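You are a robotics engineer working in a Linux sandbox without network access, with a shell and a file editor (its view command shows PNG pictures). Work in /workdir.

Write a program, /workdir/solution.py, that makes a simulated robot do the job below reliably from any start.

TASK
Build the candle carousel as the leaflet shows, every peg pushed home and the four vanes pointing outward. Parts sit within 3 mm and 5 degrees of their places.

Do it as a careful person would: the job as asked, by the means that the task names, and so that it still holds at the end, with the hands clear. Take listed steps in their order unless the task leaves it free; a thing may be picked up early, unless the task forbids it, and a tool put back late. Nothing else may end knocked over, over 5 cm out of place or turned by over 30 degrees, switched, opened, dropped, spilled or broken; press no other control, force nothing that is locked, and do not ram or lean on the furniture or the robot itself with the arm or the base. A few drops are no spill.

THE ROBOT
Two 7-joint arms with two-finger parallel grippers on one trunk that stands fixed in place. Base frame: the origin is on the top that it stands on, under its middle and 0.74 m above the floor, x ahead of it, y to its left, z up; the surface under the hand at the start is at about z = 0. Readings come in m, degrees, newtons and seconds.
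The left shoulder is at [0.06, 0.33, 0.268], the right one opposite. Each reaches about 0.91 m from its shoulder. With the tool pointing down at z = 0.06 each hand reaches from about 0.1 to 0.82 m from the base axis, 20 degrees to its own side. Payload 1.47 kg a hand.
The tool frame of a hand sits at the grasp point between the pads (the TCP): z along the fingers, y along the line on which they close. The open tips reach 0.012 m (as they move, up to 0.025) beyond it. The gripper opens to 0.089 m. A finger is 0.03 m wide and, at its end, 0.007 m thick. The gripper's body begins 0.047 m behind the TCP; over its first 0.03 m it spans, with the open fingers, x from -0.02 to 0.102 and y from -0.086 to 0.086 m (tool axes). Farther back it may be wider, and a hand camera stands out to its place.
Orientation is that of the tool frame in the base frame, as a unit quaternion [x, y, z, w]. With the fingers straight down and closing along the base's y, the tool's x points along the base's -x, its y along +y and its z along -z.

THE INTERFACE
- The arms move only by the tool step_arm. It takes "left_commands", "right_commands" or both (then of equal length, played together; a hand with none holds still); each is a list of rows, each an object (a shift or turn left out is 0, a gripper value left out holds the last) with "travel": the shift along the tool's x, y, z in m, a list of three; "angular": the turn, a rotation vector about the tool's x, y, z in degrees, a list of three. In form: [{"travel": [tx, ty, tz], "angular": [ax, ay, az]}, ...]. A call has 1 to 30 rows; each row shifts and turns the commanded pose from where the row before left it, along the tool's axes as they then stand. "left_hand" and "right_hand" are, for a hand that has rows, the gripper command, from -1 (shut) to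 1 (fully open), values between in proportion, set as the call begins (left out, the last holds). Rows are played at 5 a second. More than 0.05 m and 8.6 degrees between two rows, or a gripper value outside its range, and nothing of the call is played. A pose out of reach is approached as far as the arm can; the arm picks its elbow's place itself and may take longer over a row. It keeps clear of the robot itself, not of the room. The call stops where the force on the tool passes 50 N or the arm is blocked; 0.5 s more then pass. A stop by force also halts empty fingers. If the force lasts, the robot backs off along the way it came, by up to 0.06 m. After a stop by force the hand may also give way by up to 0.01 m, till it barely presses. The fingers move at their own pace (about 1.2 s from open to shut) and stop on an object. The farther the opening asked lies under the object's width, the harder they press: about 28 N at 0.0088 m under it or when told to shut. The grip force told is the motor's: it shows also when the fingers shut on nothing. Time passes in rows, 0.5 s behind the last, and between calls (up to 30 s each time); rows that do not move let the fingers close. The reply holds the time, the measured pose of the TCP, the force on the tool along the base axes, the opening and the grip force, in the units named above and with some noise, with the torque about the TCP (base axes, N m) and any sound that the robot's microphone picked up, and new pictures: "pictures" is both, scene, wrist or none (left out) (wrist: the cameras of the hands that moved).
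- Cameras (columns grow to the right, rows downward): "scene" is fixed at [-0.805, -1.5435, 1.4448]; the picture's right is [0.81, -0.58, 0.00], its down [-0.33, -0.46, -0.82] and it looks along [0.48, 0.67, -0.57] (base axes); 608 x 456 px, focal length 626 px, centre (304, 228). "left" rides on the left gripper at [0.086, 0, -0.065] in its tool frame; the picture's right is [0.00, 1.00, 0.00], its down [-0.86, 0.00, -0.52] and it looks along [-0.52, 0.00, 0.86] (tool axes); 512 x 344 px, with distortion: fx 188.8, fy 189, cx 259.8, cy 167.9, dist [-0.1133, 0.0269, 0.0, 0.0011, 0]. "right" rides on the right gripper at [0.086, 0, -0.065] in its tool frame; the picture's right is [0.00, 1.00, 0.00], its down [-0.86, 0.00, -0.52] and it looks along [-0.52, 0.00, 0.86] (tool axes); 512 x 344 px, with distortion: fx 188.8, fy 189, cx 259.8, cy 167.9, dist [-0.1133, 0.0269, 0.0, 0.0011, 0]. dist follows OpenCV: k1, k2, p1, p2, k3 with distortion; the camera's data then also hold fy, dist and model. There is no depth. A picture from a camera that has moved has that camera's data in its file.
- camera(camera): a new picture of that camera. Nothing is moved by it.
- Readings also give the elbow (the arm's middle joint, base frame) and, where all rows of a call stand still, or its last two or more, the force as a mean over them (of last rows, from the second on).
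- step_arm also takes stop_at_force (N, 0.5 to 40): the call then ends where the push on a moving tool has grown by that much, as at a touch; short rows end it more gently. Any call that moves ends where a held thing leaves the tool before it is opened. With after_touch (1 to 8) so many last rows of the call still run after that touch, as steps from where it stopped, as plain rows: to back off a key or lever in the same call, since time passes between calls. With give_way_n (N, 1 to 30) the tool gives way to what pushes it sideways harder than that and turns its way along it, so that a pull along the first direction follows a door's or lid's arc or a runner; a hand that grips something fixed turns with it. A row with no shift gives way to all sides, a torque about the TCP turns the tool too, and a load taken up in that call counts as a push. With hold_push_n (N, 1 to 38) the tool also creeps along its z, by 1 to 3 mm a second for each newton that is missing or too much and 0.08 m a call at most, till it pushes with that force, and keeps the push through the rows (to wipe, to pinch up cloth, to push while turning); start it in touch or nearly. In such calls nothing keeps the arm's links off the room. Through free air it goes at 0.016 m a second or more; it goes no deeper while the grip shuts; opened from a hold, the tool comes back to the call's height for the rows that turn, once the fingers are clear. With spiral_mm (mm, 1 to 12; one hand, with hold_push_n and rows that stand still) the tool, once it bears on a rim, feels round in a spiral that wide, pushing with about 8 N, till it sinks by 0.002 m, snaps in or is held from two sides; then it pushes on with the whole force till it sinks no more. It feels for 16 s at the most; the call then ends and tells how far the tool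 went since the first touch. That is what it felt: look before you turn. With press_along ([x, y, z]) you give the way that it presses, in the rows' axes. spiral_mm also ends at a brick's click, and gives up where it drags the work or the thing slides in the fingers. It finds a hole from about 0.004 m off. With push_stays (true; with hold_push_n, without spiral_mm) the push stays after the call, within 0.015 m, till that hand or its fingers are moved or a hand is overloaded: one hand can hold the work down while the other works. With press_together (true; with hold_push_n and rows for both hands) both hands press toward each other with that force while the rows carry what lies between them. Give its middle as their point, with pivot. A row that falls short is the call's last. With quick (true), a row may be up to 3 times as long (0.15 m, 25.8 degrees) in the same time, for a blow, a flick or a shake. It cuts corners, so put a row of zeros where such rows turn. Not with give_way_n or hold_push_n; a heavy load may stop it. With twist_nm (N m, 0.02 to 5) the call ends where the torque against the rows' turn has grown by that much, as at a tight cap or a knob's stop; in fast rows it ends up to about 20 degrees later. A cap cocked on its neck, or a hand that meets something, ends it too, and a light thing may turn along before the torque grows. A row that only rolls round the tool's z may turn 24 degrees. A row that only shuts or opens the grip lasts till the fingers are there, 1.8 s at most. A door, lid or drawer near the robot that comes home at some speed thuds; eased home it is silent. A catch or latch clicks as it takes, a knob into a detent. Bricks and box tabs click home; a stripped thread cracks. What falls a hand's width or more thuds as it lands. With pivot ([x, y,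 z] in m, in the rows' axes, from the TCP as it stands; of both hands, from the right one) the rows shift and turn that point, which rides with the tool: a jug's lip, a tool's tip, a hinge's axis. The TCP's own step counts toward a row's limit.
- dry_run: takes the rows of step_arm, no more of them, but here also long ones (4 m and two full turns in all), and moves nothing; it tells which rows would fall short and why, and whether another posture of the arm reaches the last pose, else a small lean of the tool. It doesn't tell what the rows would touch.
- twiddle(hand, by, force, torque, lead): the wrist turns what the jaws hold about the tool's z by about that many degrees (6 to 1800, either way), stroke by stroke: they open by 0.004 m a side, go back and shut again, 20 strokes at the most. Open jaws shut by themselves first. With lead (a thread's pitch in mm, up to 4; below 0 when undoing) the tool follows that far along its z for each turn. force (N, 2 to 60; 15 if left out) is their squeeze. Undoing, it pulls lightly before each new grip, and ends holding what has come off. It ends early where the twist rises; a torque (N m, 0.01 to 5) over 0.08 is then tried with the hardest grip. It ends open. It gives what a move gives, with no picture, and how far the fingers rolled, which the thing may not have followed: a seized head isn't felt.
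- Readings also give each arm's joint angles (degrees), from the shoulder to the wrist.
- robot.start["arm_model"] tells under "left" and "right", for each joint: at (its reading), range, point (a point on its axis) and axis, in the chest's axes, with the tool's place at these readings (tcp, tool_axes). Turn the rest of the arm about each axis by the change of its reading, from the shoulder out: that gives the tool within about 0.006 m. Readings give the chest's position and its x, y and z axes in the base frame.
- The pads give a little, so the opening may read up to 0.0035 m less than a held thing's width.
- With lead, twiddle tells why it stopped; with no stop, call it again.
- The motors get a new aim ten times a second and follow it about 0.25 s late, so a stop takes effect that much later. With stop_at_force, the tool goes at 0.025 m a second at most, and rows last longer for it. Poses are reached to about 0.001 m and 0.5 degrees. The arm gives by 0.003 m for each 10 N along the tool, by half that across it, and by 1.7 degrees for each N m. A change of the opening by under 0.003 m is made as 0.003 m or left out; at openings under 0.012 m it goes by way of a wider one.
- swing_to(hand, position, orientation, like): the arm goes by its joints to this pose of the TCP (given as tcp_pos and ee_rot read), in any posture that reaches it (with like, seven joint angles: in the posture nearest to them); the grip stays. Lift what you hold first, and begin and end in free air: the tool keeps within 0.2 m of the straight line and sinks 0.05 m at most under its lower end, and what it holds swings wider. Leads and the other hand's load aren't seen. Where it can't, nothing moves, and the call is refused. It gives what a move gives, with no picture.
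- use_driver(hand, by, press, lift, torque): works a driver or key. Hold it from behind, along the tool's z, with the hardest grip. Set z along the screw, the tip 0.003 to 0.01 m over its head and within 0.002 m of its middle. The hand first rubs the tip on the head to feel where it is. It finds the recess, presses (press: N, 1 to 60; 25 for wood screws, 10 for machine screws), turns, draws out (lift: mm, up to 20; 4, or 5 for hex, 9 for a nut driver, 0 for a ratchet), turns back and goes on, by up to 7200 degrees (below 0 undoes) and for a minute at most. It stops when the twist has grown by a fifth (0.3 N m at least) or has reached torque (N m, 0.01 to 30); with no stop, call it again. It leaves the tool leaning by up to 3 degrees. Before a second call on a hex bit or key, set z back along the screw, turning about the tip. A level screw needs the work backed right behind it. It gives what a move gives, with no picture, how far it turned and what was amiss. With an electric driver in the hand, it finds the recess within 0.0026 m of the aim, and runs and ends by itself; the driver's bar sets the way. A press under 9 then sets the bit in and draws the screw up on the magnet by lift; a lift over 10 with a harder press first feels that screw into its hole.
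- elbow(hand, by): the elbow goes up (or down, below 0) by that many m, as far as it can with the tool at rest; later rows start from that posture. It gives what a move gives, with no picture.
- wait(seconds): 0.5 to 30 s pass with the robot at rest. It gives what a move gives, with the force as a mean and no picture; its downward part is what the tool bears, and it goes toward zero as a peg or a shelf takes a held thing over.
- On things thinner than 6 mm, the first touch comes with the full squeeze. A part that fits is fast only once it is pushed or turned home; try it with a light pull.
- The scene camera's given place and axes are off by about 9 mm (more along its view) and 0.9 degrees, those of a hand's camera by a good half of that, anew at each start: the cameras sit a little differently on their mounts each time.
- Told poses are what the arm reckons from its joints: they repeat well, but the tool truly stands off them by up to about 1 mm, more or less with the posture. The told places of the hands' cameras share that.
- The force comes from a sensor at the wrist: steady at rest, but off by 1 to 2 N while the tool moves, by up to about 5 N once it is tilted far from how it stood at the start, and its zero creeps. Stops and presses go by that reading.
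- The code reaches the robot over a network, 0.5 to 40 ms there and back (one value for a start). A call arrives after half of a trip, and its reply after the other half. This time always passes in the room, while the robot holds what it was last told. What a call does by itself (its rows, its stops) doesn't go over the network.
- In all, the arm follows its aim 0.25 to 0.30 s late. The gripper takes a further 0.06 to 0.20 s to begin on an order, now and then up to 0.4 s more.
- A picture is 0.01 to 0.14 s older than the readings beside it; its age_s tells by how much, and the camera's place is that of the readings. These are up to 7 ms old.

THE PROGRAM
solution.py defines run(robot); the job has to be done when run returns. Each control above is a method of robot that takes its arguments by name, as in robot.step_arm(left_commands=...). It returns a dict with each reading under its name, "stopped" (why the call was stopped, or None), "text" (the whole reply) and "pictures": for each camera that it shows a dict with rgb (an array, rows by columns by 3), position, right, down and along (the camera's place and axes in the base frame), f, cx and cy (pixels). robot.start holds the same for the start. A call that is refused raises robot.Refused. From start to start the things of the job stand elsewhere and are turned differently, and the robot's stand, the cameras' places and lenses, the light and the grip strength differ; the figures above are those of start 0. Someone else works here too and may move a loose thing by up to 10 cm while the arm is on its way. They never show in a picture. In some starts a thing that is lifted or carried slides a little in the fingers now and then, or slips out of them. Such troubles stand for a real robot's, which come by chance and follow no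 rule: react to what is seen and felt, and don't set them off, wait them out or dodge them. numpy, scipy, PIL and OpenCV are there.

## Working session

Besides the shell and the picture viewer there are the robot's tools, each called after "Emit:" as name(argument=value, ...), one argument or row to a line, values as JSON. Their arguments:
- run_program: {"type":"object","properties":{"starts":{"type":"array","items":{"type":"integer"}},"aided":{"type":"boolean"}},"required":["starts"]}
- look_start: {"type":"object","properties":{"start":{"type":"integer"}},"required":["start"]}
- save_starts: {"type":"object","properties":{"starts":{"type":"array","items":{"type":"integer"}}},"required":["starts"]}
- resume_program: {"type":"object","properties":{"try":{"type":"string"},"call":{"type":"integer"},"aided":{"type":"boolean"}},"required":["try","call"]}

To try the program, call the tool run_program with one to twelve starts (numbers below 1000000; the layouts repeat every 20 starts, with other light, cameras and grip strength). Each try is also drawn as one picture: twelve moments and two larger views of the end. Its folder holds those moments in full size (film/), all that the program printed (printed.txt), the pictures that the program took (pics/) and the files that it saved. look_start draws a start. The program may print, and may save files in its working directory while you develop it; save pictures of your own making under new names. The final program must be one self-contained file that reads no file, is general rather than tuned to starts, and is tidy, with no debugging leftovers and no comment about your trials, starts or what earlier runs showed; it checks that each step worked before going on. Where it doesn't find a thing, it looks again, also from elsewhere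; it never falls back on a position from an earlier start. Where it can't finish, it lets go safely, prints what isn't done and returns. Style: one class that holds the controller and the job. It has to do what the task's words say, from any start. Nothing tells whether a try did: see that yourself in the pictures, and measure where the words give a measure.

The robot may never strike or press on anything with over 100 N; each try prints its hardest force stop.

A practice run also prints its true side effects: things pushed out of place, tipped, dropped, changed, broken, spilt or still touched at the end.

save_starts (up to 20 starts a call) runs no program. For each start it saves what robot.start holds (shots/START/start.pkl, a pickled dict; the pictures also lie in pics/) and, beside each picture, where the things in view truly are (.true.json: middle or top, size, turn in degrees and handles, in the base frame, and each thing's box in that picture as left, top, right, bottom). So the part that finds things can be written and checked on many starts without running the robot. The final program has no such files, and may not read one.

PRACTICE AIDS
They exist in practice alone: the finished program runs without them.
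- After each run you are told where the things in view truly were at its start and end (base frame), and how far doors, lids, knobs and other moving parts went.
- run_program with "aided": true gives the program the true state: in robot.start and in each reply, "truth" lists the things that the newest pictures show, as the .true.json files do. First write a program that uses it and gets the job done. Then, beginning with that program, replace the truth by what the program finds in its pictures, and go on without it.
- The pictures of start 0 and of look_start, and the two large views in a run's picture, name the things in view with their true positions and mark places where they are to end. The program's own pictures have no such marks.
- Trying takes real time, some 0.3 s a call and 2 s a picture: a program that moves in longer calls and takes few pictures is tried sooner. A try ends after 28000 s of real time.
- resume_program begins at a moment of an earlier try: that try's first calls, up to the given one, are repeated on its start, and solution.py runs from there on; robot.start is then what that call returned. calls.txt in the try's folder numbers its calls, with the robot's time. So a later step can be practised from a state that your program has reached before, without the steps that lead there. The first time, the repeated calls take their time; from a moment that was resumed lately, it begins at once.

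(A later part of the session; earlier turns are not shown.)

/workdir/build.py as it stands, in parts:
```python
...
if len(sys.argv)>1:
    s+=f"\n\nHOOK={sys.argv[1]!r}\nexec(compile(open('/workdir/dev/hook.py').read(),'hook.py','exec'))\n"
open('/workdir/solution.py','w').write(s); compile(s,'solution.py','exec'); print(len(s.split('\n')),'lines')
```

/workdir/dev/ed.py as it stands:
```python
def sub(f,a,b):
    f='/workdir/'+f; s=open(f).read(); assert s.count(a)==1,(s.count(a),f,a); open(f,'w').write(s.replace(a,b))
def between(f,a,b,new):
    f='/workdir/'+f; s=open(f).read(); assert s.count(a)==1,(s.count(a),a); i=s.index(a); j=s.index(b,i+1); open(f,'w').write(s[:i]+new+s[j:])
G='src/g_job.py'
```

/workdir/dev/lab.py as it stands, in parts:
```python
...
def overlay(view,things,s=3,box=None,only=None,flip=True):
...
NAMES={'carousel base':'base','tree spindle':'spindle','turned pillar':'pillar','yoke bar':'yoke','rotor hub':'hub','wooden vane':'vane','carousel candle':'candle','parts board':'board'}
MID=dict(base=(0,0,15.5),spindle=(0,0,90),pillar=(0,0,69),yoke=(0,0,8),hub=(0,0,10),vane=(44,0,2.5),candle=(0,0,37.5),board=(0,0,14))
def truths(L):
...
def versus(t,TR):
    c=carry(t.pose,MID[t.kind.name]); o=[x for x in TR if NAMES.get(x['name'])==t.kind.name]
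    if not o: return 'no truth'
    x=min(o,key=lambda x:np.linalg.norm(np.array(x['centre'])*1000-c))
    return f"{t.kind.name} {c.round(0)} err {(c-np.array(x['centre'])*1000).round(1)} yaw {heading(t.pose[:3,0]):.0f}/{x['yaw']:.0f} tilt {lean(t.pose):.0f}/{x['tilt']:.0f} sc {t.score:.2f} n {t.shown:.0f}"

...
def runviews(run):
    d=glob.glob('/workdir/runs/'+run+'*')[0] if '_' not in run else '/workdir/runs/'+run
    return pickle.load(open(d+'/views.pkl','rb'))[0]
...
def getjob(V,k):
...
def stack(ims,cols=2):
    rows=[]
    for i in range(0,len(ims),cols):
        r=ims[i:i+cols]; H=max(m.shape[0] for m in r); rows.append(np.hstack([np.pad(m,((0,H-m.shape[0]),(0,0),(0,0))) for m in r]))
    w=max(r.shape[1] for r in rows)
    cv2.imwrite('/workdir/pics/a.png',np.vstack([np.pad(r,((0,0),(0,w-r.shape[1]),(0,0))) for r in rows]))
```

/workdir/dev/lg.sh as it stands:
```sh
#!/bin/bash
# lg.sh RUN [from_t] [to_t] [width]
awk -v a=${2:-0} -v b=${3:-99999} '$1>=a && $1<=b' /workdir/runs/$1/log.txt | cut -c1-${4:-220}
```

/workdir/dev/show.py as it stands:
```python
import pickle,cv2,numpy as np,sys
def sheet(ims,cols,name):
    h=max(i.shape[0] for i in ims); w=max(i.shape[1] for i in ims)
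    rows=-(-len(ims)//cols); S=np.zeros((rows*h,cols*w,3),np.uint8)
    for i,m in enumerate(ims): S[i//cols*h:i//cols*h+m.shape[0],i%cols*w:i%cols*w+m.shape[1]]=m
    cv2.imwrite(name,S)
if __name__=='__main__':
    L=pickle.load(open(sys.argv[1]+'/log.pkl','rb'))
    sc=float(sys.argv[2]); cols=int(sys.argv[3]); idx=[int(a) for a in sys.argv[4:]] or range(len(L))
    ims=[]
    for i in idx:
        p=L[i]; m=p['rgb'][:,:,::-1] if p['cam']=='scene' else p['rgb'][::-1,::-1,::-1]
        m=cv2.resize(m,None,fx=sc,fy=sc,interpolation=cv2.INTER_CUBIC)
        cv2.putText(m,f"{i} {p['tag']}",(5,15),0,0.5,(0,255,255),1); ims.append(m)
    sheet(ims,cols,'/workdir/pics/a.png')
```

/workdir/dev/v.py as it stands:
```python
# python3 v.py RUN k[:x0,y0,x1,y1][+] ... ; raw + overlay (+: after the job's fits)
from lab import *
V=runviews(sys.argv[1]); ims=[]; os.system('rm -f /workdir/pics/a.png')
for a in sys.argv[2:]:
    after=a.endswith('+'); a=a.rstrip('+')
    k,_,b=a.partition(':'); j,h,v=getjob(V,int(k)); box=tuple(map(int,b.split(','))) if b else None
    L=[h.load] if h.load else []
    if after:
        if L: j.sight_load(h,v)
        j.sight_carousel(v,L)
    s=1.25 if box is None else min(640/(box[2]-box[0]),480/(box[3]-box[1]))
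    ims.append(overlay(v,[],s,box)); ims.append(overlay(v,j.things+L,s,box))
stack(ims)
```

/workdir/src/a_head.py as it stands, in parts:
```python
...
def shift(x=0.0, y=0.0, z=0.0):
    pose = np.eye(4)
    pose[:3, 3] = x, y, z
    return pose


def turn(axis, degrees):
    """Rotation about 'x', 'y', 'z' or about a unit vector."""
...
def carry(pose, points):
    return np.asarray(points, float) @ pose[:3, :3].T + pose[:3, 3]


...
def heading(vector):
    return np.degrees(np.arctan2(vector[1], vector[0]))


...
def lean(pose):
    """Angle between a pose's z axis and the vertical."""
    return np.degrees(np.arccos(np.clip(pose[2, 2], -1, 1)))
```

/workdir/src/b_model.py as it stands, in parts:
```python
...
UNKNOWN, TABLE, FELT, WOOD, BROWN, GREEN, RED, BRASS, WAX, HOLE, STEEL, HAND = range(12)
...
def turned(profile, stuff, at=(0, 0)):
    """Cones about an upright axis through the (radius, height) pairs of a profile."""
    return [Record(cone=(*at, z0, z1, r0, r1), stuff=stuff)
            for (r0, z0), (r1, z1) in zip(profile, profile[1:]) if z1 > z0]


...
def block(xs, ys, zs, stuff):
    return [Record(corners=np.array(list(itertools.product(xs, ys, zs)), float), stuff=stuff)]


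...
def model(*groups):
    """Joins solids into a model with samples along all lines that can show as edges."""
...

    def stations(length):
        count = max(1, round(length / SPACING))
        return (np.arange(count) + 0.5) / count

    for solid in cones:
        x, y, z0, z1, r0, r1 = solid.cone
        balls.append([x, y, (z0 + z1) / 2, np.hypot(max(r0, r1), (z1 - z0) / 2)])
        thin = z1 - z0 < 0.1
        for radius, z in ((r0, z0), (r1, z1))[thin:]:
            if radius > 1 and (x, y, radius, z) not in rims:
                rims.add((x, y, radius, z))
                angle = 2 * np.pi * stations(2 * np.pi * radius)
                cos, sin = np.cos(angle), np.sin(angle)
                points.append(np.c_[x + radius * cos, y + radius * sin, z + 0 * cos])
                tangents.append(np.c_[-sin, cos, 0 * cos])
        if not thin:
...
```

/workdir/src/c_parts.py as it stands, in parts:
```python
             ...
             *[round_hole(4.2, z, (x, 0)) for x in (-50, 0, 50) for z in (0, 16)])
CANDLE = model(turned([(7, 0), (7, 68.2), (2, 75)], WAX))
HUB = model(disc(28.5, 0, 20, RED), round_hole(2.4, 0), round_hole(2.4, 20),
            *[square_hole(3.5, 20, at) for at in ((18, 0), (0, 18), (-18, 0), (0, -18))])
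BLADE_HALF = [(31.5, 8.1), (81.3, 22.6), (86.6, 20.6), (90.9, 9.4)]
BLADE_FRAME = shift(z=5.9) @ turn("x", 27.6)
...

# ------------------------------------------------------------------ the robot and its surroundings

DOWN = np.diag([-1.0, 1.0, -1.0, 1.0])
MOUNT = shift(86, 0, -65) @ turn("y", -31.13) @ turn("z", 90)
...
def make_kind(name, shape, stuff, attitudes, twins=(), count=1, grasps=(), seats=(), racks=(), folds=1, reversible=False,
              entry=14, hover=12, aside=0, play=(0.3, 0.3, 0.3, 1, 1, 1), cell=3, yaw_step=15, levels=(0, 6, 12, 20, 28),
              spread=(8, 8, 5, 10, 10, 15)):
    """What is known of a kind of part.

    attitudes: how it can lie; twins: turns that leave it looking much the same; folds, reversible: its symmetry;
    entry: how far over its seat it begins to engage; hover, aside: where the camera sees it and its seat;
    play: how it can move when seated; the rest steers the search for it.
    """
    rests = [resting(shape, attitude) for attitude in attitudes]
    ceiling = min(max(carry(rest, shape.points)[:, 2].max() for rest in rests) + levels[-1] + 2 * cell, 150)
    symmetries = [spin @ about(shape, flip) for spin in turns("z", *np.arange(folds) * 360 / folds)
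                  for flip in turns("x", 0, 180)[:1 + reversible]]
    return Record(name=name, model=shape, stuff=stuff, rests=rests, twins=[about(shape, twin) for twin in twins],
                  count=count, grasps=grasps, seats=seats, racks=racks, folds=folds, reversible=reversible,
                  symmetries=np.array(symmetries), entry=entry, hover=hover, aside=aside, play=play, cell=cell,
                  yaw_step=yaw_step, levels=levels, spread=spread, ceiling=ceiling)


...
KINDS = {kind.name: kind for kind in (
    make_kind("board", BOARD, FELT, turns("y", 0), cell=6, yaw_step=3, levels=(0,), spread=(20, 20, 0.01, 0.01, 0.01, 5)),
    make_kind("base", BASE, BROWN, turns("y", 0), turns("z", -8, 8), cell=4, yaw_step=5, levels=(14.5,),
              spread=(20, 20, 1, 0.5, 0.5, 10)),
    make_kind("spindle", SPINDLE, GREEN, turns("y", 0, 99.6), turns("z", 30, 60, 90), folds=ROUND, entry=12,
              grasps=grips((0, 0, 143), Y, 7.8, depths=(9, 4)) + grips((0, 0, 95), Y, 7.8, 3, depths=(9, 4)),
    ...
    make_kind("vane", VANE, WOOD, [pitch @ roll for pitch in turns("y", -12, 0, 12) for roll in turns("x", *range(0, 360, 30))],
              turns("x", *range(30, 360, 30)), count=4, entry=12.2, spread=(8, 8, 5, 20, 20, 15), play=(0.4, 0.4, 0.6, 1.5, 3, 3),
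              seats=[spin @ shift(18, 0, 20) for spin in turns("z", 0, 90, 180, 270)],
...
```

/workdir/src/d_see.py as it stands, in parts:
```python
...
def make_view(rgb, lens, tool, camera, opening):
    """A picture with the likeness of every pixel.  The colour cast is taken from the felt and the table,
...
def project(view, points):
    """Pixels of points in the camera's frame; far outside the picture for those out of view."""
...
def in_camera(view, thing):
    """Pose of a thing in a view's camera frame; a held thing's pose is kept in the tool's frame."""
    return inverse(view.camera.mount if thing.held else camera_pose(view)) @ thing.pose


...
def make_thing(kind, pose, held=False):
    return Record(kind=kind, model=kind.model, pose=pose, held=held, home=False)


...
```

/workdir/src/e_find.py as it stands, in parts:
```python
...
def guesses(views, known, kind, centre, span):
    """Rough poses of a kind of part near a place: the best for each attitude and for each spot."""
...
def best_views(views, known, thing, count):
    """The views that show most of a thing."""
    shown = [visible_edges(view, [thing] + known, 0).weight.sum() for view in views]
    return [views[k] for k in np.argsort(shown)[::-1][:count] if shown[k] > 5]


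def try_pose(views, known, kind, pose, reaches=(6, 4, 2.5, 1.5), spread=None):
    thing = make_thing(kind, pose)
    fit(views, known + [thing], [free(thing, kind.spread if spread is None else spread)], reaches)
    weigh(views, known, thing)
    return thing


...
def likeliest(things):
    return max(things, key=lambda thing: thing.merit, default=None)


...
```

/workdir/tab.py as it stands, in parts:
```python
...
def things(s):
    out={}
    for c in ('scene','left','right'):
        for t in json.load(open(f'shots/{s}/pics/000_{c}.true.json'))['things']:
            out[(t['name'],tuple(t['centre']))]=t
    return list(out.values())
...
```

```bash
cd /workdir && for s in 3 7 10; do echo == $s; grep ' load \|NOTE\|seen\|unconv' runs/016_start$s/log.txt | sed 's/  */ /g; s/ sc .*moved/ mv/; s/ yaw [-0-9]*//' | cut -d' ' -f2,5- | cut -c1-130; done | head -120
```

```text
== 3
114.5 spindle [320 114 149] tilt 0.6 err [-0.2 -1.4 4.0] true -90/0.0 mv [ 0.3 0.3 13.2 0.3 -0.2 -0.2]
119.6 spindle [275 -26 141] tilt 0.5 err [-0.3 -1.0 2.3] true -120/0.0 mv [ 0.5 -0.0 1.8 -0.0 -0.4 0.1]
182.0 pillar [314 188 143] tilt 0.6 err [-0.1 -1.7 1.1] true -90/0.0 mv [-0.8 0.3 0.3 0.3 -0.2 -0.1]
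189.6 pillar [274 24 123] tilt 0.3 err [-0.3 -0.0 1.5] true 60/0.0 mv [ 0.1 0.0 -0.1 -0.0 0.1 0.0]
251.6 pillar [315 243 144] tilt 0.3 err [-0.3 -0.7 2.0] true -90/0.0 mv [-0.4 0.3 -1.1 -0.2 -0.7 0.0]
259.9 pillar [274 -76 125] tilt 0.3 err [-0.9 -1.5 1.7] true -150/0.0 mv [-0.1 0.0 0.0 0.1 0.2 0.0]
319.8 yoke [399 130 81] tilt 0.3 err [-0.4 0.0 0.7] true -93/0.0 mv [-0.3 0.3 -0.8 1.1 -0.1 0.0]
325.9 yoke [244 -25 229] tilt 0.7 err [-0.9 -0.3 1.6] true -90/1.0 mv [ 0.1 -0.0 -0.1 0.4 -0.1 -0.0]
460.6 candle [230 250 112] tilt 2.9 err [0.4 1.4 1.5] true -90/1.0 mv [ 1.8 0.2 -0.8 0.6 -2.8 -0.2]
473.1 candle [220 -69 94] tilt 1.0 err [-3.0 0.1 2.0] true 30/3.0 mv [ 0.9 -0.0 -0.8 -0.2 -0.6 0.0]
588.8 candle [231 206 111] tilt 3.0 err [0.6 0.5 1.3] true -90/0.0 mv [ 1.7 0.2 -1.2 -0.7 -3.3 0.2]
601.0 candle [220 19 95] tilt 1.3 err [-3.5 0.1 2.7] true 29/3.0 mv [ 1.4 -0.0 -1.1 0.3 -0.9 -0.1]
603.7 candle [222 19 94] tilt 1.0 err [-4.6 0.1 2.9] true 29/4.0 mv [ 0.9 -0.0 -0.7 0.0 -0.8 -0.0]
673.2 candle [223 19 93] tilt 0.9 err [-4.2 0.0 3.1] true 30/5.0 mv [ 0.7 -0.0 -0.4 0.1 -0.1 -0.0]
782.1 candle [222 19 94] tilt 0.6 err [-4.6 -0.4 4.0] true 31/5.0 mv [ 0.5 -0.1 -0.2 0.0 -0.0 -0.0]
784.9 candle [225 18 94] tilt 0.6 err [-5.0 -0.6 3.8] true 30/6.0 mv [ 0.3 0.0 -0.2 0.0 -0.2 -0.0]
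974.6 candle [234 432 359] tilt 11.9 err [ 2.4 -2.9 4.0] true 163/19.0 mv [ 0.1 -0.0 -0.1 0.1 2.1 -0.0]
982.9 candle [226 16 93] tilt 0.5 err [-5.9 0.0 3.3] true 31/6.0 mv [ 0.1 -0.0 0.0 0.1 -0.2 -0.0]
124.3 [227 19 93] tilt 0.6 err [-6.3 -0.4 3.5] true 31/8.0 mv [ 0.3 0.0 -0.2 -0.3 0.5 0.1]
125.6 [227 18 94] tilt 0.6 err [-6.1 0.1 3.4] true 31/9.0 mv [ 0.4 0.0 -0.3 0.3 0.9 -0.1]
== 7
50.6 vane [ 205 -206 15] tilt 121.1 err [3.0 3.6 0.4] true -63/15.0 sc 0.29 n 225 c 0.90
121.8 spindle [344 183 162] tilt 0.4 err [-0.6 0.1 0.4] true -97/0.0 mv [-0.6 0.3 -0.3 0.1 0.0 0.3]
126.2 spindle [277 14 142] tilt 0.5 err [-0.5 0.6 0.7] true -139/1.0 mv [-0.0 0.0 -0.1 0.0 0.0 -0.1]
189.3 pillar [364 240 143] tilt 0.5 err [-0.5 -0.2 0.7] true -90/0.0 mv [-0.0 0.3 -0.6 0.1 0.4 -0.0]
198.1 pillar [235 41 124] tilt 0.3 err [-0.1 0.9 0.8] true 130/0.0 mv [ 0.4 0.1 -0.2 -0.0 -0.2 0.0]
265.3 pillar [364 295 143] tilt 0.3 err [-0.2 0.0 1.0] true -90/0.0 mv [-0.8 0.3 -0.6 0.1 0.1 -0.0]
270.2 pillar [318 -15 125] tilt 0.3 err [ 0.6 -0.2 0.9] true -79/0.0 mv [ 0.7 0.0 -0.4 0.1 -0.4 -0.0]
331.4 yoke [430 245 81] tilt 0.2 err [-0.4 0.8 0.6] true 77/0.0 mv [-0.2 0.3 -1.0 -0.0 -0.0 0.1]
338.2 yoke [259 -11 228] tilt 0.4 err [-0.2 -0.3 0.7] true 145/0.0 mv [-0.0 0.0 0.0 -0.2 -0.1 -0.1]
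447.2 candle [279 165 111] tilt 1.8 err [-0.5 -0.1 0.9] true -90/0.0 mv [ 0.9 0.2 -1.5 0.2 -1.8 -0.1]
455.4 candle [210 -7 93] tilt 1.3 err [-0.8 -1.6 1.6] true -155/2.0 mv [ 1.3 0.2 -1.0 0.1 -1.0 -0.0]
542.1 candle [280 210 110] tilt 1.7 err [-0.3 0.2 1.1] true -90/0.0 mv [-0.2 0.3 -1.0 -0.3 -2.0 0.1]
549.2 candle [270 81 95] tilt 0.3 err [0.8 1.0 2.1] true 40/2.0 mv [ 1.0 0.1 -0.9 0.2 -0.4 -0.0]
619.2 candle [280 254 111] tilt 2.0 err [ 0.0 -0.5 1.4] true -90/1.0 mv [ 0.2 0.3 -1.5 -0.5 -2.4 0.1]
625.9 candle [342 31 93] tilt 0.5 err [1.7 1.1 1.1] true 23/2.0 mv [ 0.8 0.1 -0.1 0.3 -0.8 -0.1]
694.4 candle [279 300 110] tilt 1.5 err [-0.0 -0.2 0.3] true -90/0.0 mv [-0.4 0.3 -0.3 -0.3 -1.7 0.1]
704.0 candle [282 -56 93] tilt 1.2 err [-0.2 -0.3 1.2] true 175/1.0 mv [ 1.4 -0.1 -1.2 0.1 -1.0 -0.0]
766.9 hub [439 -89 84] tilt 0.4 err [-1.7 -0.4 2.1] true -90/0.0 mv [-0.4 0.6 0.8 -0.1 0.3 0.0]
774.1 hub [276 12 256] tilt 0.7 err [-0.0 0.2 2.0] true -170/1.0 mv [ 0.0 0.0 -0.0 -0.1 -0.1 -0.0]
851.9 vane [ 325 -204 90] tilt 5.9 err [-0.1 -1.1 2.1] true -90/6.0 mv [ 0.9 0.2 -2.0 -0.1 1.0 -0.0]
857.8 vane [287 -50 231] tilt 0.5 err [-0.1 -1.4 2.8] true -81/1.0 mv [-0.6 0.1 0.3 -0.1 0.1 0.4]
920.9 vane [ 385 -204 89] tilt 5.9 err [ 0.2 -0.3 2.4] true -90/6.0 mv [ 0.2 0.0 -1.9 0.1 0.2 -0.2]
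928.1 vane [216 1 232] tilt 0.2 err [ 0.7 -1.6 3.0] true -173/1.0 mv [ 0.2 0.2 -0.2 -0.1 -0.1 0.0]
999.5 vane [ 443 -205 88] tilt 6.2 err [-0.9 -1.4 2.3] true -90/6.0 mv [ 0.2 0.6 -0.1 0.3 -0.3 0.2]
126.5 [267 69 231] tilt 0.9 err [-0.1 -0.8 2.2] true 98/1.0 mv [-0.1 -0.0 -0.0 0.0 0.3 -0.1]
128.0 [268 73 231] tilt 0.3 err [ 0.5 -0.8 2.4] true 98/1.0 mv [ 0.0 0.0 0.1 0.0 0.2 -0.0]
129.7 [269 73 232] tilt 0.2 err [ 0.6 -1.2 2.5] true 97/0.0 mv [ 0.0 0.1 -0.2 -0.0 -0.1 -0.0]
131.3 [261 68 230] tilt 1.1 err [ 0.1 -0.9 2.3] true 101/1.0 mv [-0.0 -0.0 0.1 -0.0 0.0 0.0]
== 10
50.2 vane [ 203 -173 19] tilt 58.8 err [ 0.4 -1.2 4.0] true -60/15.0 sc 0.37 n 182 c 0.92
116.7 spindle [369 164 162] tilt 0.7 err [ 0.1 -0.5 0.8] true -90/0.0 mv [-0.3 0.5 -0.1 -0.0 0.6 0.1]
120.7 spindle [326 25 143] tilt 0.4 err [-0.3 -0.3 0.7] true -120/1.0 mv [-0.3 0.0 0.2 0.0 0.1 0.1]
183.5 pillar [365 239 143] tilt 0.7 err [-0.4 -1.0 1.1] true -90/0.0 mv [-1.4 0.5 -0.3 0.4 0.2 -0.1]
190.8 pillar [325 73 124] tilt 0.4 err [-0.0 -0.8 1.0] true 45/1.0 mv [ 0.2 0.0 -0.2 -0.1 -0.1 0.0]
254.0 pillar [364 295 143] tilt 0.9 err [-0.5 -0.5 0.7] true -90/0.0 mv [-1.0 0.5 -1.1 0.0 0.6 -0.0]
264.0 pillar [326 -27 124] tilt 0.9 err [ 0.1 -0.1 1.1] true 165/1.0 mv [ 1.2 -0.0 -0.8 0.0 -0.7 -0.0]
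326.2 yoke [444 215 81] tilt 0.4 err [ 0.4 -0.2 1.3] true -90/0.0 mv [-0.4 0.4 -0.1 -0.2 -0.7 -0.2]
332.5 yoke [295 25 228] tilt 0.2 err [ 0.5 -0.2 1.1] true -90/0.0 mv [ 0.1 0.0 -0.1 -0.1 0.1 -0.0]
443.0 candle [280 298 110] tilt 0.6 err [-0.0 -1.7 1.1] true -90/0.0 mv [ 0.2 0.3 -0.7 -0.1 -0.5 0.0]
455.6 candle [274 -20 92] tilt 2.5 err [ 0.5 -0.9 1.5] true 32/2.0 mv [ 0.1 0.1 0.1 0.3 -2.1 -0.1]
458.2 candle [273 -20 93] tilt 0.5 err [ 0.4 -0.8 1.4] true 32/0.0 mv [ 0.3 0.0 -0.2 -0.0 -0.2 0.0]
539.3 candle [281 255 110] tilt 1.7 err [-0.1 -0.4 1.2] true -90/0.0 mv [ 0.0 0.3 -1.0 0.1 -1.5 -0.0]
551.9 candle [272 67 94] tilt 0.0 err [ 0.1 -0.3 0.5] true 30/1.0 mv [ 0.2 -0.0 -0.0 -0.1 -0.1 0.0]
630.2 candle [280 209 110] tilt 1.2 err [ 0.4 -0.7 0.7] true -88/0.0 mv [ 0.4 0.4 0.6 0.2 -1.6 -0.0]
638.0 candle [378 69 93] tilt 0.1 err [ 0.7 -1.2 1.1] true -148/1.0 mv [ 0.1 0.0 -0.1 -0.0 0.0 0.0]
719.1 candle [279 164 110] tilt 1.3 err [ 0.5 -1.3 0.9] true -90/1.0 mv [-0.1 0.4 -0.2 0.5 -0.7 -0.1]
726.5 candle [378 -19 94] tilt 0.3 err [ 0.5 -0.4 1.4] true -135/1.0 mv [ 0.4 0.1 -0.3 0.0 -0.2 -0.0]
818.4 hub [439 -90 84] tilt 0.5 err [-0.6 -0.5 2.2] true -90/0.0 mv [ 0.1 0.6 0.7 -0.1 0.2 0.3]
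826.8 hub [328 21 250] tilt 1.0 err [ 2.4 -0.6 2.7] true 135/1.0 mv [-0.4 0.0 6.8 0.4 -0.2 -0.0]
830.0 hub [325 23 257] tilt 0.1 err [ 2.3 -0.2 1.9] true 135/0.0 mv [-0.0 -0.0 0.0 -0.0 -0.0 0.0]
906.0 vane [ 327 -205 90] tilt 6.0 err [ 1.5 -0.9 1.6] true -90/6.0 mv [-0.6 0.3 -1.6 -0.1 0.3 0.3]
912.2 vane [285 -20 228] tilt 3.7 err [ 1.5 -0.8 2.5] true -135/3.0 mv [ 0.3 0.2 0.8 -0.2 4.2 -0.0]
915.5 vane [284 -20 232] tilt 0.5 err [ 1.6 -0.5 2.0] true -135/1.0 mv [-0.2 -0.1 0.2 0.1 -0.1 -0.1]
977.7 vane [ 387 -205 90] tilt 6.1 err [ 1.5 -0.8 1.5] true -90/6.0 mv [ 0.1 0.3 -2.1 -0.3 0.5 0.2]
984.0 vane [370 -22 231] tilt 0.4 err [0.8 0.0 2.3] true -45/1.0 mv [ 0.2 0.1 -0.4 0.1 0.1 0.0]
149.5 [ 446 -204 90] tilt 6.8 err [ 1.2 -0.5 2.1] true -90/6.0 mv [-0.4 0.4 -1.4 -0.4 1.3 0.1]
150.0 [284 65 232] tilt 0.3 err [ 1.7 -1.9 2.3] true 135/1.0 mv [ 0.4 0.0 -0.4 -0.1 0.2 0.1]
151.6 [282 64 232] tilt 0.5 err [ 2.1 -1.5 3.0] true 136/2.0 mv [ 0.1 -0.0 -0.2 -0.1 0.2 0.1]
174.5 [ 204 -172 18] tilt 45.6 err [1.5 0.0 3.4] true -60/15.0 sc 0.32 n 202 c 0.90
```

```bash
cd /workdir && dev/lg.sh 016_start7 999 1180 1100 | sed 's/  */ /g' | cut -c1-1100; cd dev;  timeout 100 python3 v.py 016_start7 54:170,80,350,215+ 55:170,80,350,215+ 56:170,80,350,215+
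```

```text
 999.5 125.3 look 53 right [ 444 -175 116] yaw 90 tilt 6
 999.5 125.6 load vane [ 443 -205 88] yaw -90 tilt 6.2 err [-0.9 -1.4 2.3] true -90/6.0 sc 0.84 n 114 c 0.97 moved [ 0.2 0.6 -0.1 0.3 -0.3 0.2]
 999.5 125.7 seat [271 38 232] yaw -82 tilt 1 cost 3.8
1009.5 125.8 look 54 right [270 36 255] yaw -82 tilt 1
1009.5 126.5 load vane [267 69 231] yaw 98 tilt 0.9 err [-0.1 -0.8 2.2] true 98/1.0 sc 0.84 n 121 c 0.93 moved [-0.1 -0.0 -0.0 0.0 0.3 -0.1]
1009.5 127.3 sight base [276 12 29] yaw -35 tilt 0.1 err [ 0.1 -1.3 0.8] true -35/0.0 sc 0.69 n 79 c 0.90 ; spindle [276 12 119] yaw -20 tilt 0.1 err [ 0.1 -0.5 1.3] true -140/0.0 sc 0.00 n 0 c 0.86 ; hub [276 11 194] yaw -82 tilt 0.0 err [ 0.0 -0.5 1.3] true -173/1.0 sc 0.54 n 42 c 0.82
1012.8 127.3 look 55 right [272 40 256] yaw -82 tilt 0
1012.8 128.0 load vane [268 73 231] yaw 98 tilt 0.3 err [ 0.5 -0.8 2.4] true 98/1.0 sc 0.83 n 117 c 0.93 moved [ 0.0 0.0 0.1 0.0 0.2 -0.0]
1012.8 128.9 sight base [276 12 29] yaw -35 tilt 0.1 err [ 0.1 -1.3 1.0] true -35/0.0 sc 0.67 n 85 c 0.90 ; spindle [276 12 119] yaw -20 tilt 0.1 err [ 0.1 -0.5 1.5] true -140/0.0 sc 0.00 n 0 c 0.86 ; hub [276 12 194] yaw -83 tilt 0.0 err [ 0.1 -0.4 1.4] true -173/1.0 sc 0.53 n 40 c 0.82
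1073.2 129.0 feed False (-0.1,0.4,13.8|0.4,0.5,1.9) (0.2,0.6,13.6|0.7,0.7,5.7) (1.2,0.6,14.1|0.3,0.3,3.1) (0.9,1.7,14.2|0.4,0.4,2.9) (1.7,1.7,14.2|0.4,0.3,5.0) (0.2,0.9,14.3|0.4,0.3,2.9) (-1.2,0.1,14.2|0.3,0.3,2.9) (-0.8,0.6,14.2|0.4,0.5,5.4) (-0.2,-0.8,14.5|0.4,0.4,3.4) (1.3,-0.3,14.3|0.6,0.7,3.7)
1076.1 129.1 look 56 right [272 40 256] yaw -83 tilt 0
1076.1 129.7 load vane [269 73 232] yaw 97 tilt 0.2 err [ 0.6 -1.2 2.5] true 97/0.0 sc 0.83 n 117 c 0.93 moved [ 0.0 0.1 -0.2 -0.0 -0.1 -0.0]
1076.1 130.6 sight base [275 8 28] yaw -35 tilt 0.7 err [-1.0 -5.3 0.2] true -35/0.0 sc 0.41 n 81 c 0.90 ; spindle [274 7 119] yaw -20 tilt 0.7 err [ 0.0 -1.8 0.7] true -140/3.0 sc 0.00 n 0 c 0.86 ; hub [273 7 194] yaw -79 tilt 0.7 err [0.3 0.6 0.7] true -174/3.0 sc 0.56 n 32 c 0.82
1079.4 130.7 look 57 right [266 35 254] yaw -79 tilt 1
1079.4 131.3 load vane [261 68 230] yaw 101 tilt 1.1 err [ 0.1 -0.9 2.3] true 101/1.0 sc 0.85 n 112 c 0.93 moved [-0.0 -0.0 0.1 -0.0 0.0 0.0]
1079.4 132.2 sight base [274 8 28] yaw -35 tilt 0.7 err [-1.6 -5.2 -0.2] true -35/0.0 sc 0.43 n 90 c 0.90 ; spindle [274 7 118] yaw -20 tilt 0.7 err [-0.4 -1.9 0.3] true -140/3.0 sc 0.00 n 0 c 0.86 ; hub [273 6 193] yaw -80 tilt 0.8 err [0.1 0.3 0.3] true -174/3.0 sc 0.66 n 38 c 0.82
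1173.2 132.5 feed True (0.7,0.7,15.3|-0.4,0.2,3.5) (-0.4,0.2,15.3|-0.1,0.1,3.7) (0.5,0.6,15.3|-0.3,0.0,5.4) (0.0,0.4,15.2|-0.1,0.8,7.3) (-0.5,0.6,14.9|-0.3,0.9,10.1) (0.4,1.3,14.7|-0.5,1.1,13.1) (-0.4,0.5,15.1|-0.4,0.5,7.3) (1.7,-0.8,15.3|-0.2,0.6,4.8) (1.6,-0.8,15.5|-0.2,0.2,1.1) (1.9,0.5,15.5|-0.3,0.0,3.5) (2.0,0.9,15.4|-0.3,0.1,3.4) (0.9,2.4,15.3|0.0,0.3,3.1) (0.0,2.0,15.5|-0.3,0.2,2.6) (0.1,2.8,15.3|-0.2,0.5,5.2) (-0.7,0.8,15.5|-0.5,-0.1,1.0) (-0.4,1.2,15.3|-0.6,0.4,3.6) (-1.2,0.3,15.5|-0.2,0.3,1.5) (-1.3,1.1,15.3|-0.2,0.3,3.7) (-1.6,-0.0,15.2|-0.4,0.4,2.7) (-1.8,0.1,15.0|-0.4,0.5,5.5) (-0.5,0.1,15.5|-0.1,0.1,2.9) (-0.6,0.3,15.4|-0.2,0.5,5.2) (0.1,-0.7,5.6|-0.2,0.4,2.2) (-0.5,-1.1,5.1|-0.1,0.6,3.6) (0.4,-0.6,3.7|-0.2,0.9,5.6) (-0.2,-0.1,2.4|-0.2,0.7,5.8) (-0.3,-0.8,2.5|-0.2,0.9,4.3)
1179.5 132.6 look 58 right [266 32 291] yaw -81 tilt 1
1179.5 133.8 sight base [275 9 28] yaw -34 tilt 1.4 err [-1.0 -3.7 0.3] true -35/0.0 sc 0.57 n 126 c 0.90 ; spindle [274 7 119] yaw -16 tilt 1.5 err [-0.2 -2.6 0.8] true -140/2.0 sc 0.46 n 26 c 0.86 ; hub [272 6 194] yaw -81 tilt 1.6 err [ 0.2 -0.6 0.7] true -171/3.0 sc 0.65 n 99 c 0.82
1179.5 134.0 seated vane [262 66 207] yaw 99 tilt 1.7 err [-0.1 -0.9 2.4] true 99/2.0 sc 0.80 n 148 c 0.98
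1179.5 134.0 == pick vane call 864
```

View /workdir/pics/a.png

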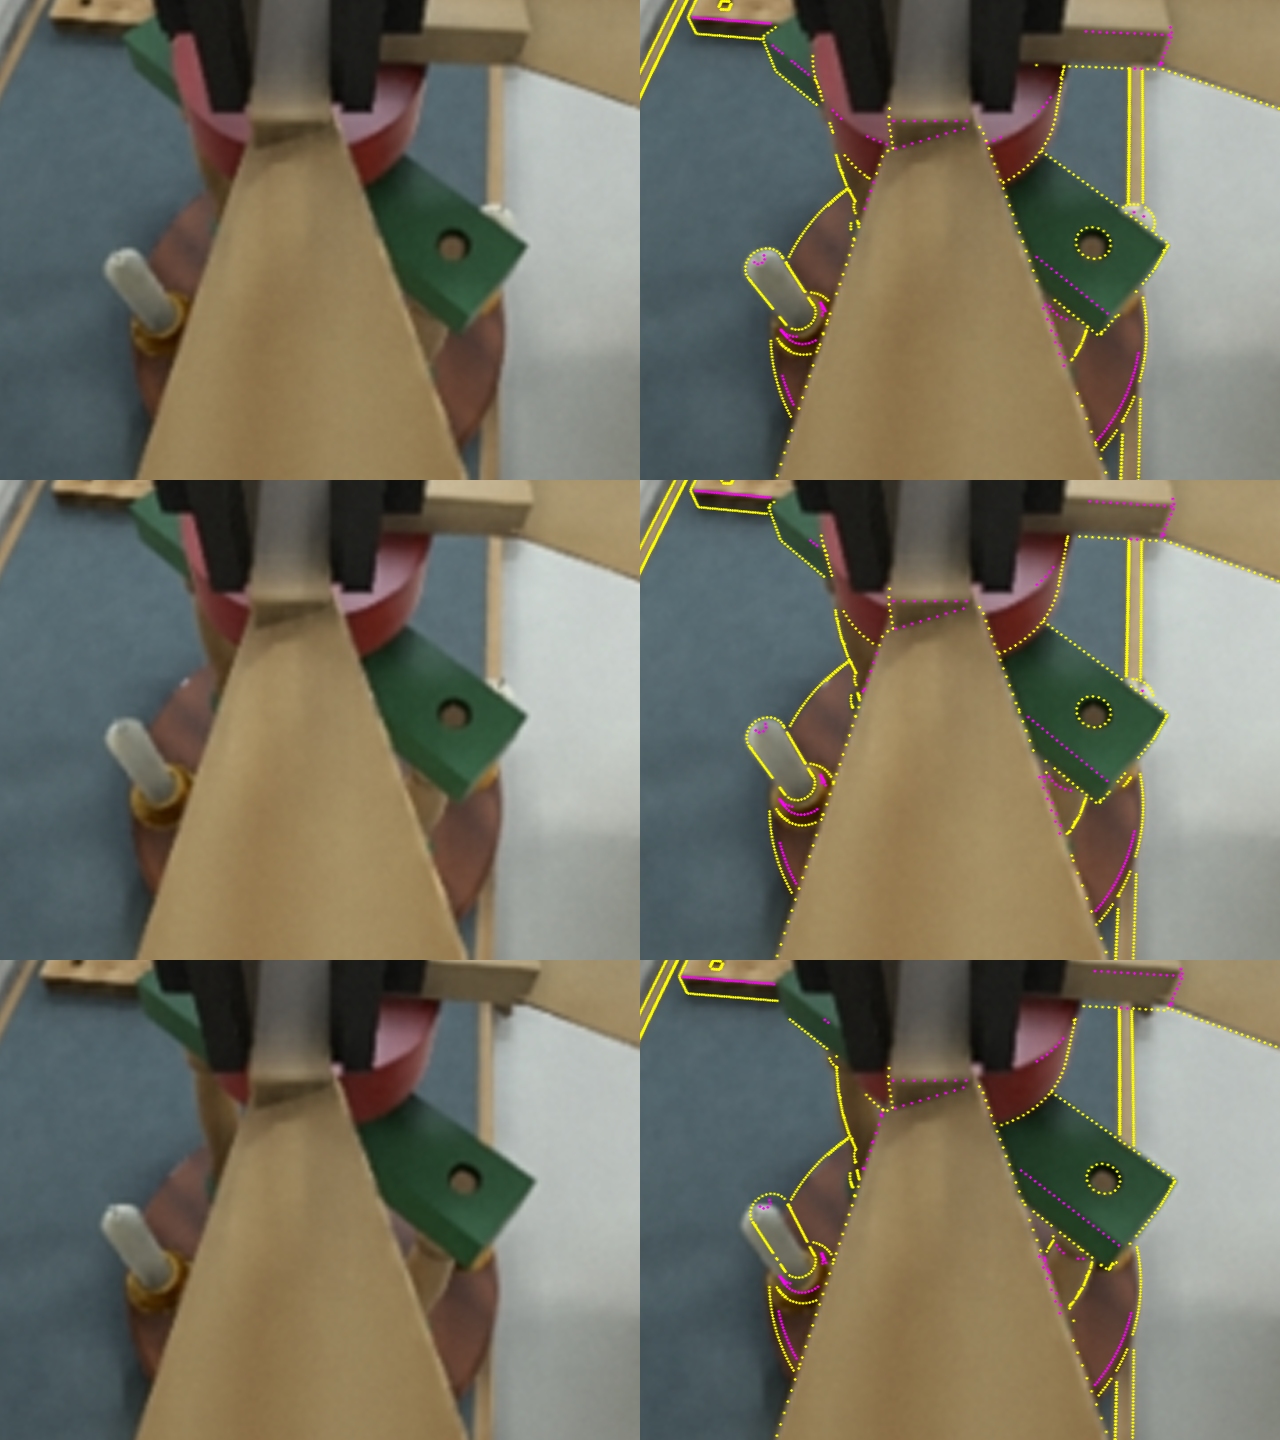

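```bash
cd /workdir/dev && python3 - <<'EOF'
from ed import *
C='src/c_parts.py'
sub(C,'CANDLE = model(turned([(7, 0), (7, 68.2), (2, 75)], WAX))','CANDLE = model(turned([(6.1, 0), (7.15, 1.1), (7.15, 66.7), (0.8, 75)], WAX))')
between(C,'BLADE_HALF =','\n\n# ------------------------------------------------------------------ the robot','''BLADE_HALF = [(30.5, 8.0), (81, 22.6), (86.6, 20.9), (91, 9.7), (93, 0)]
BLADE_FRAME = shift(z=5.7) @ turn("x", 27)
BLADE = carry(BLADE_FRAME, [(x, side * y, z) for x, y in BLADE_HALF for side in (-1, 1) for z in (-0.7, 0.7)])
VANE = model(block((-5, 30.5), (-6, 6), (0, 11.4), WOOD), block((-3.4, 3.4), (-3.4, 3.4), (-14, 0), WOOD),
             [Record(corners=np.unique(BLADE, axis=0), stuff=WOOD)])
''')
sub(C,'entry=12.2','entry=14')
sub('dev/lab.py','vane=(44,0,2.5)','vane=(43.5,0,1.5)'); sub('dev/hook.py','vane=(44,0,2.5)','vane=(43.5,0,1.5)')
sub('src/b_model.py','thin = z1 - z0 < 0.1','thin = int(z1 - z0 < 0.1)')
EOF
cat > s2.py <<'EOF'
# search for the loose vane in the first survey
from lab import *
V=runviews(sys.argv[1]); j=getjob(V,8)[0]; views=[]
for k in range(8):
    d=V[k]; rgb=cv2.imdecode(d['png'],1); v=make_view(rgb,d['lens'],d['tool'],j.hands[d['hand']],d['opening']); v.rgb=rgb; views.append(v)
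TR=[x for d in V[:8] for x in d['truth'] if 'centre' in x]; kind=KINDS['vane']; board=j.things[0]
known=[t for t in j.things if t.kind is not kind or t.pose[0,3]>board.pose[0,3]-30]
t0=time.time(); tried=[]
for pose in guesses(views,known,kind,board.pose[:3,3]-(80,0,0),np.array([240,420])):
    t=try_pose(best_views(views,known,make_thing(kind,pose),3),known,kind,pose); tried.append(t); print('g',heading(pose[:3,0]).round(),lean(pose).round(),versus(t,TR),'c %.2f m %.0f'%(t.colour,t.merit))
best=likeliest(tried); vs=best_views(views,known,best,4); tw=[]
for twin in [np.eye(4)]+kind.twins:
    t=try_pose(vs,known,kind,best.pose@twin,(4,2.5,1.5)); tw.append(t); print('t',versus(t,TR),'c %.2f m %.0f'%(t.colour,t.merit))
b=likeliest(tw); print(time.time()-t0); ims=[]
for v in vs:
    c=project(v,carry(in_camera(v,b),b.model.middle)); box=(max(c[0]-45,0),max(c[1]-40,0),c[0]+45,c[1]+40); ims+=[overlay(v,[],4,box),overlay(v,known+[b],4,box)]
stack(ims,4)
EOF
timeout 200 python3 s2.py 016_start7
```

```text
g 120.0 90.0 vane [ 201. -211.   24.] err [-0.6 -0.9  9.5] yaw 118/-63 tilt 92/15 sc 0.32 n 188 c 0.90 m 152
g 120.0 90.0 vane [ 202. -211.   24.] err [-0.2 -0.8  9.4] yaw 119/-63 tilt 93/15 sc 0.31 n 191 c 0.90 m 148
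g 120.0 90.0 vane [ 208. -207.   22.] err [5.7 3.  7.4] yaw 119/-63 tilt 89/15 sc 0.29 n 200 c 0.88 m 117
g 15.0 148.0 vane [ 427. -390.   47.] err [ -18.2 -187.1   18.7] yaw 21/-90 tilt 139/3 sc 0.40 n 175 c 0.73 m 85
g 120.0 90.0 vane [ 206. -209.   23.] err [3.7 1.2 7.7] yaw 114/-63 tilt 89/15 sc 0.37 n 164 c 0.91 m 154
g -75.0 150.0 vane [ 208. -257.   11.] err [  6.1 -46.8  -3.5] yaw -80/-63 tilt 134/15 sc 0.35 n 79 c 0.81 m 30
g 0.0 148.0 vane [ 433. -382.   59.] err [ -12.5 -178.7   30.9] yaw 3/-90 tilt 137/3 sc 0.42 n 156 c 0.72 m 97
g -75.0 30.0 vane [ 199. -202.   23.] err [-3.4  8.   7.9] yaw -73/-63 tilt 28/15 sc 0.26 n 175 c 0.80 m 45
g 15.0 32.0 vane [ 433. -381.   46.] err [ -12.  -177.5   18.2] yaw 27/-90 tilt 40/3 sc 0.40 n 170 c 0.73 m 84
g -165.0 12.0 vane [126. 443.  53.] err [-76.5 653.1  38.4] yaw -161/-63 tilt 14/15 sc 0.39 n 161 c 0.68 m 79
t vane [ 205. -209.   22.] err [3.4 0.9 6.7] yaw 115/-63 tilt 89/15 sc 0.33 n 217 c 0.87 m 169
t vane [ 206. -209.   19.] err [3.5 1.2 4. ] yaw 115/-63 tilt 62/15 sc 0.27 n 241 c 0.78 m 103
t vane [ 205. -209.   19.] err [3.2 1.3 3.9] yaw 117/-63 tilt 48/15 sc 0.25 n 276 c 0.69 m 17
t vane [ 204. -209.   24.] err [1.8 1.2 8.7] yaw 119/-63 tilt 17/15 sc 0.19 n 323 c 0.57 m -182
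t vane [ 206. -208.   25.] err [4.2 1.7 9.5] yaw 118/-63 tilt 48/15 sc 0.24 n 276 c 0.71 m 27
t vane [ 207. -209.   28.] err [ 5.   1.  13.1] yaw 117/-63 tilt 72/15 sc 0.30 n 234 c 0.80 m 113
t vane [ 207. -209.   25.] err [4.6 0.9 9.8] yaw 115/-63 tilt 84/15 sc 0.28 n 233 c 0.80 m 87
t vane [ 206. -208.   23.] err [3.9 1.8 8.4] yaw 119/-63 tilt 112/15 sc 0.24 n 271 c 0.69 m -6
t vane [ 205. -210.   24.] err [2.7 0.3 8.8] yaw 121/-63 tilt 127/15 sc 0.22 n 305 c 0.66 m -43
t vane [ 206. -209.   24.] err [4.2 0.8 8.8] yaw 117/-63 tilt 172/15 sc 0.16 n 306 c 0.57 m -188
t vane [ 206. -209.   20.] err [4.2 1.1 4.6] yaw 113/-63 tilt 133/15 sc 0.26 n 239 c 0.82 m 134
t vane [ 203. -209.   18.] err [1.5 0.7 2.9] yaw 118/-63 tilt 115/15 sc 0.37 n 206 c 0.82 m 187
6.150660514831543
```

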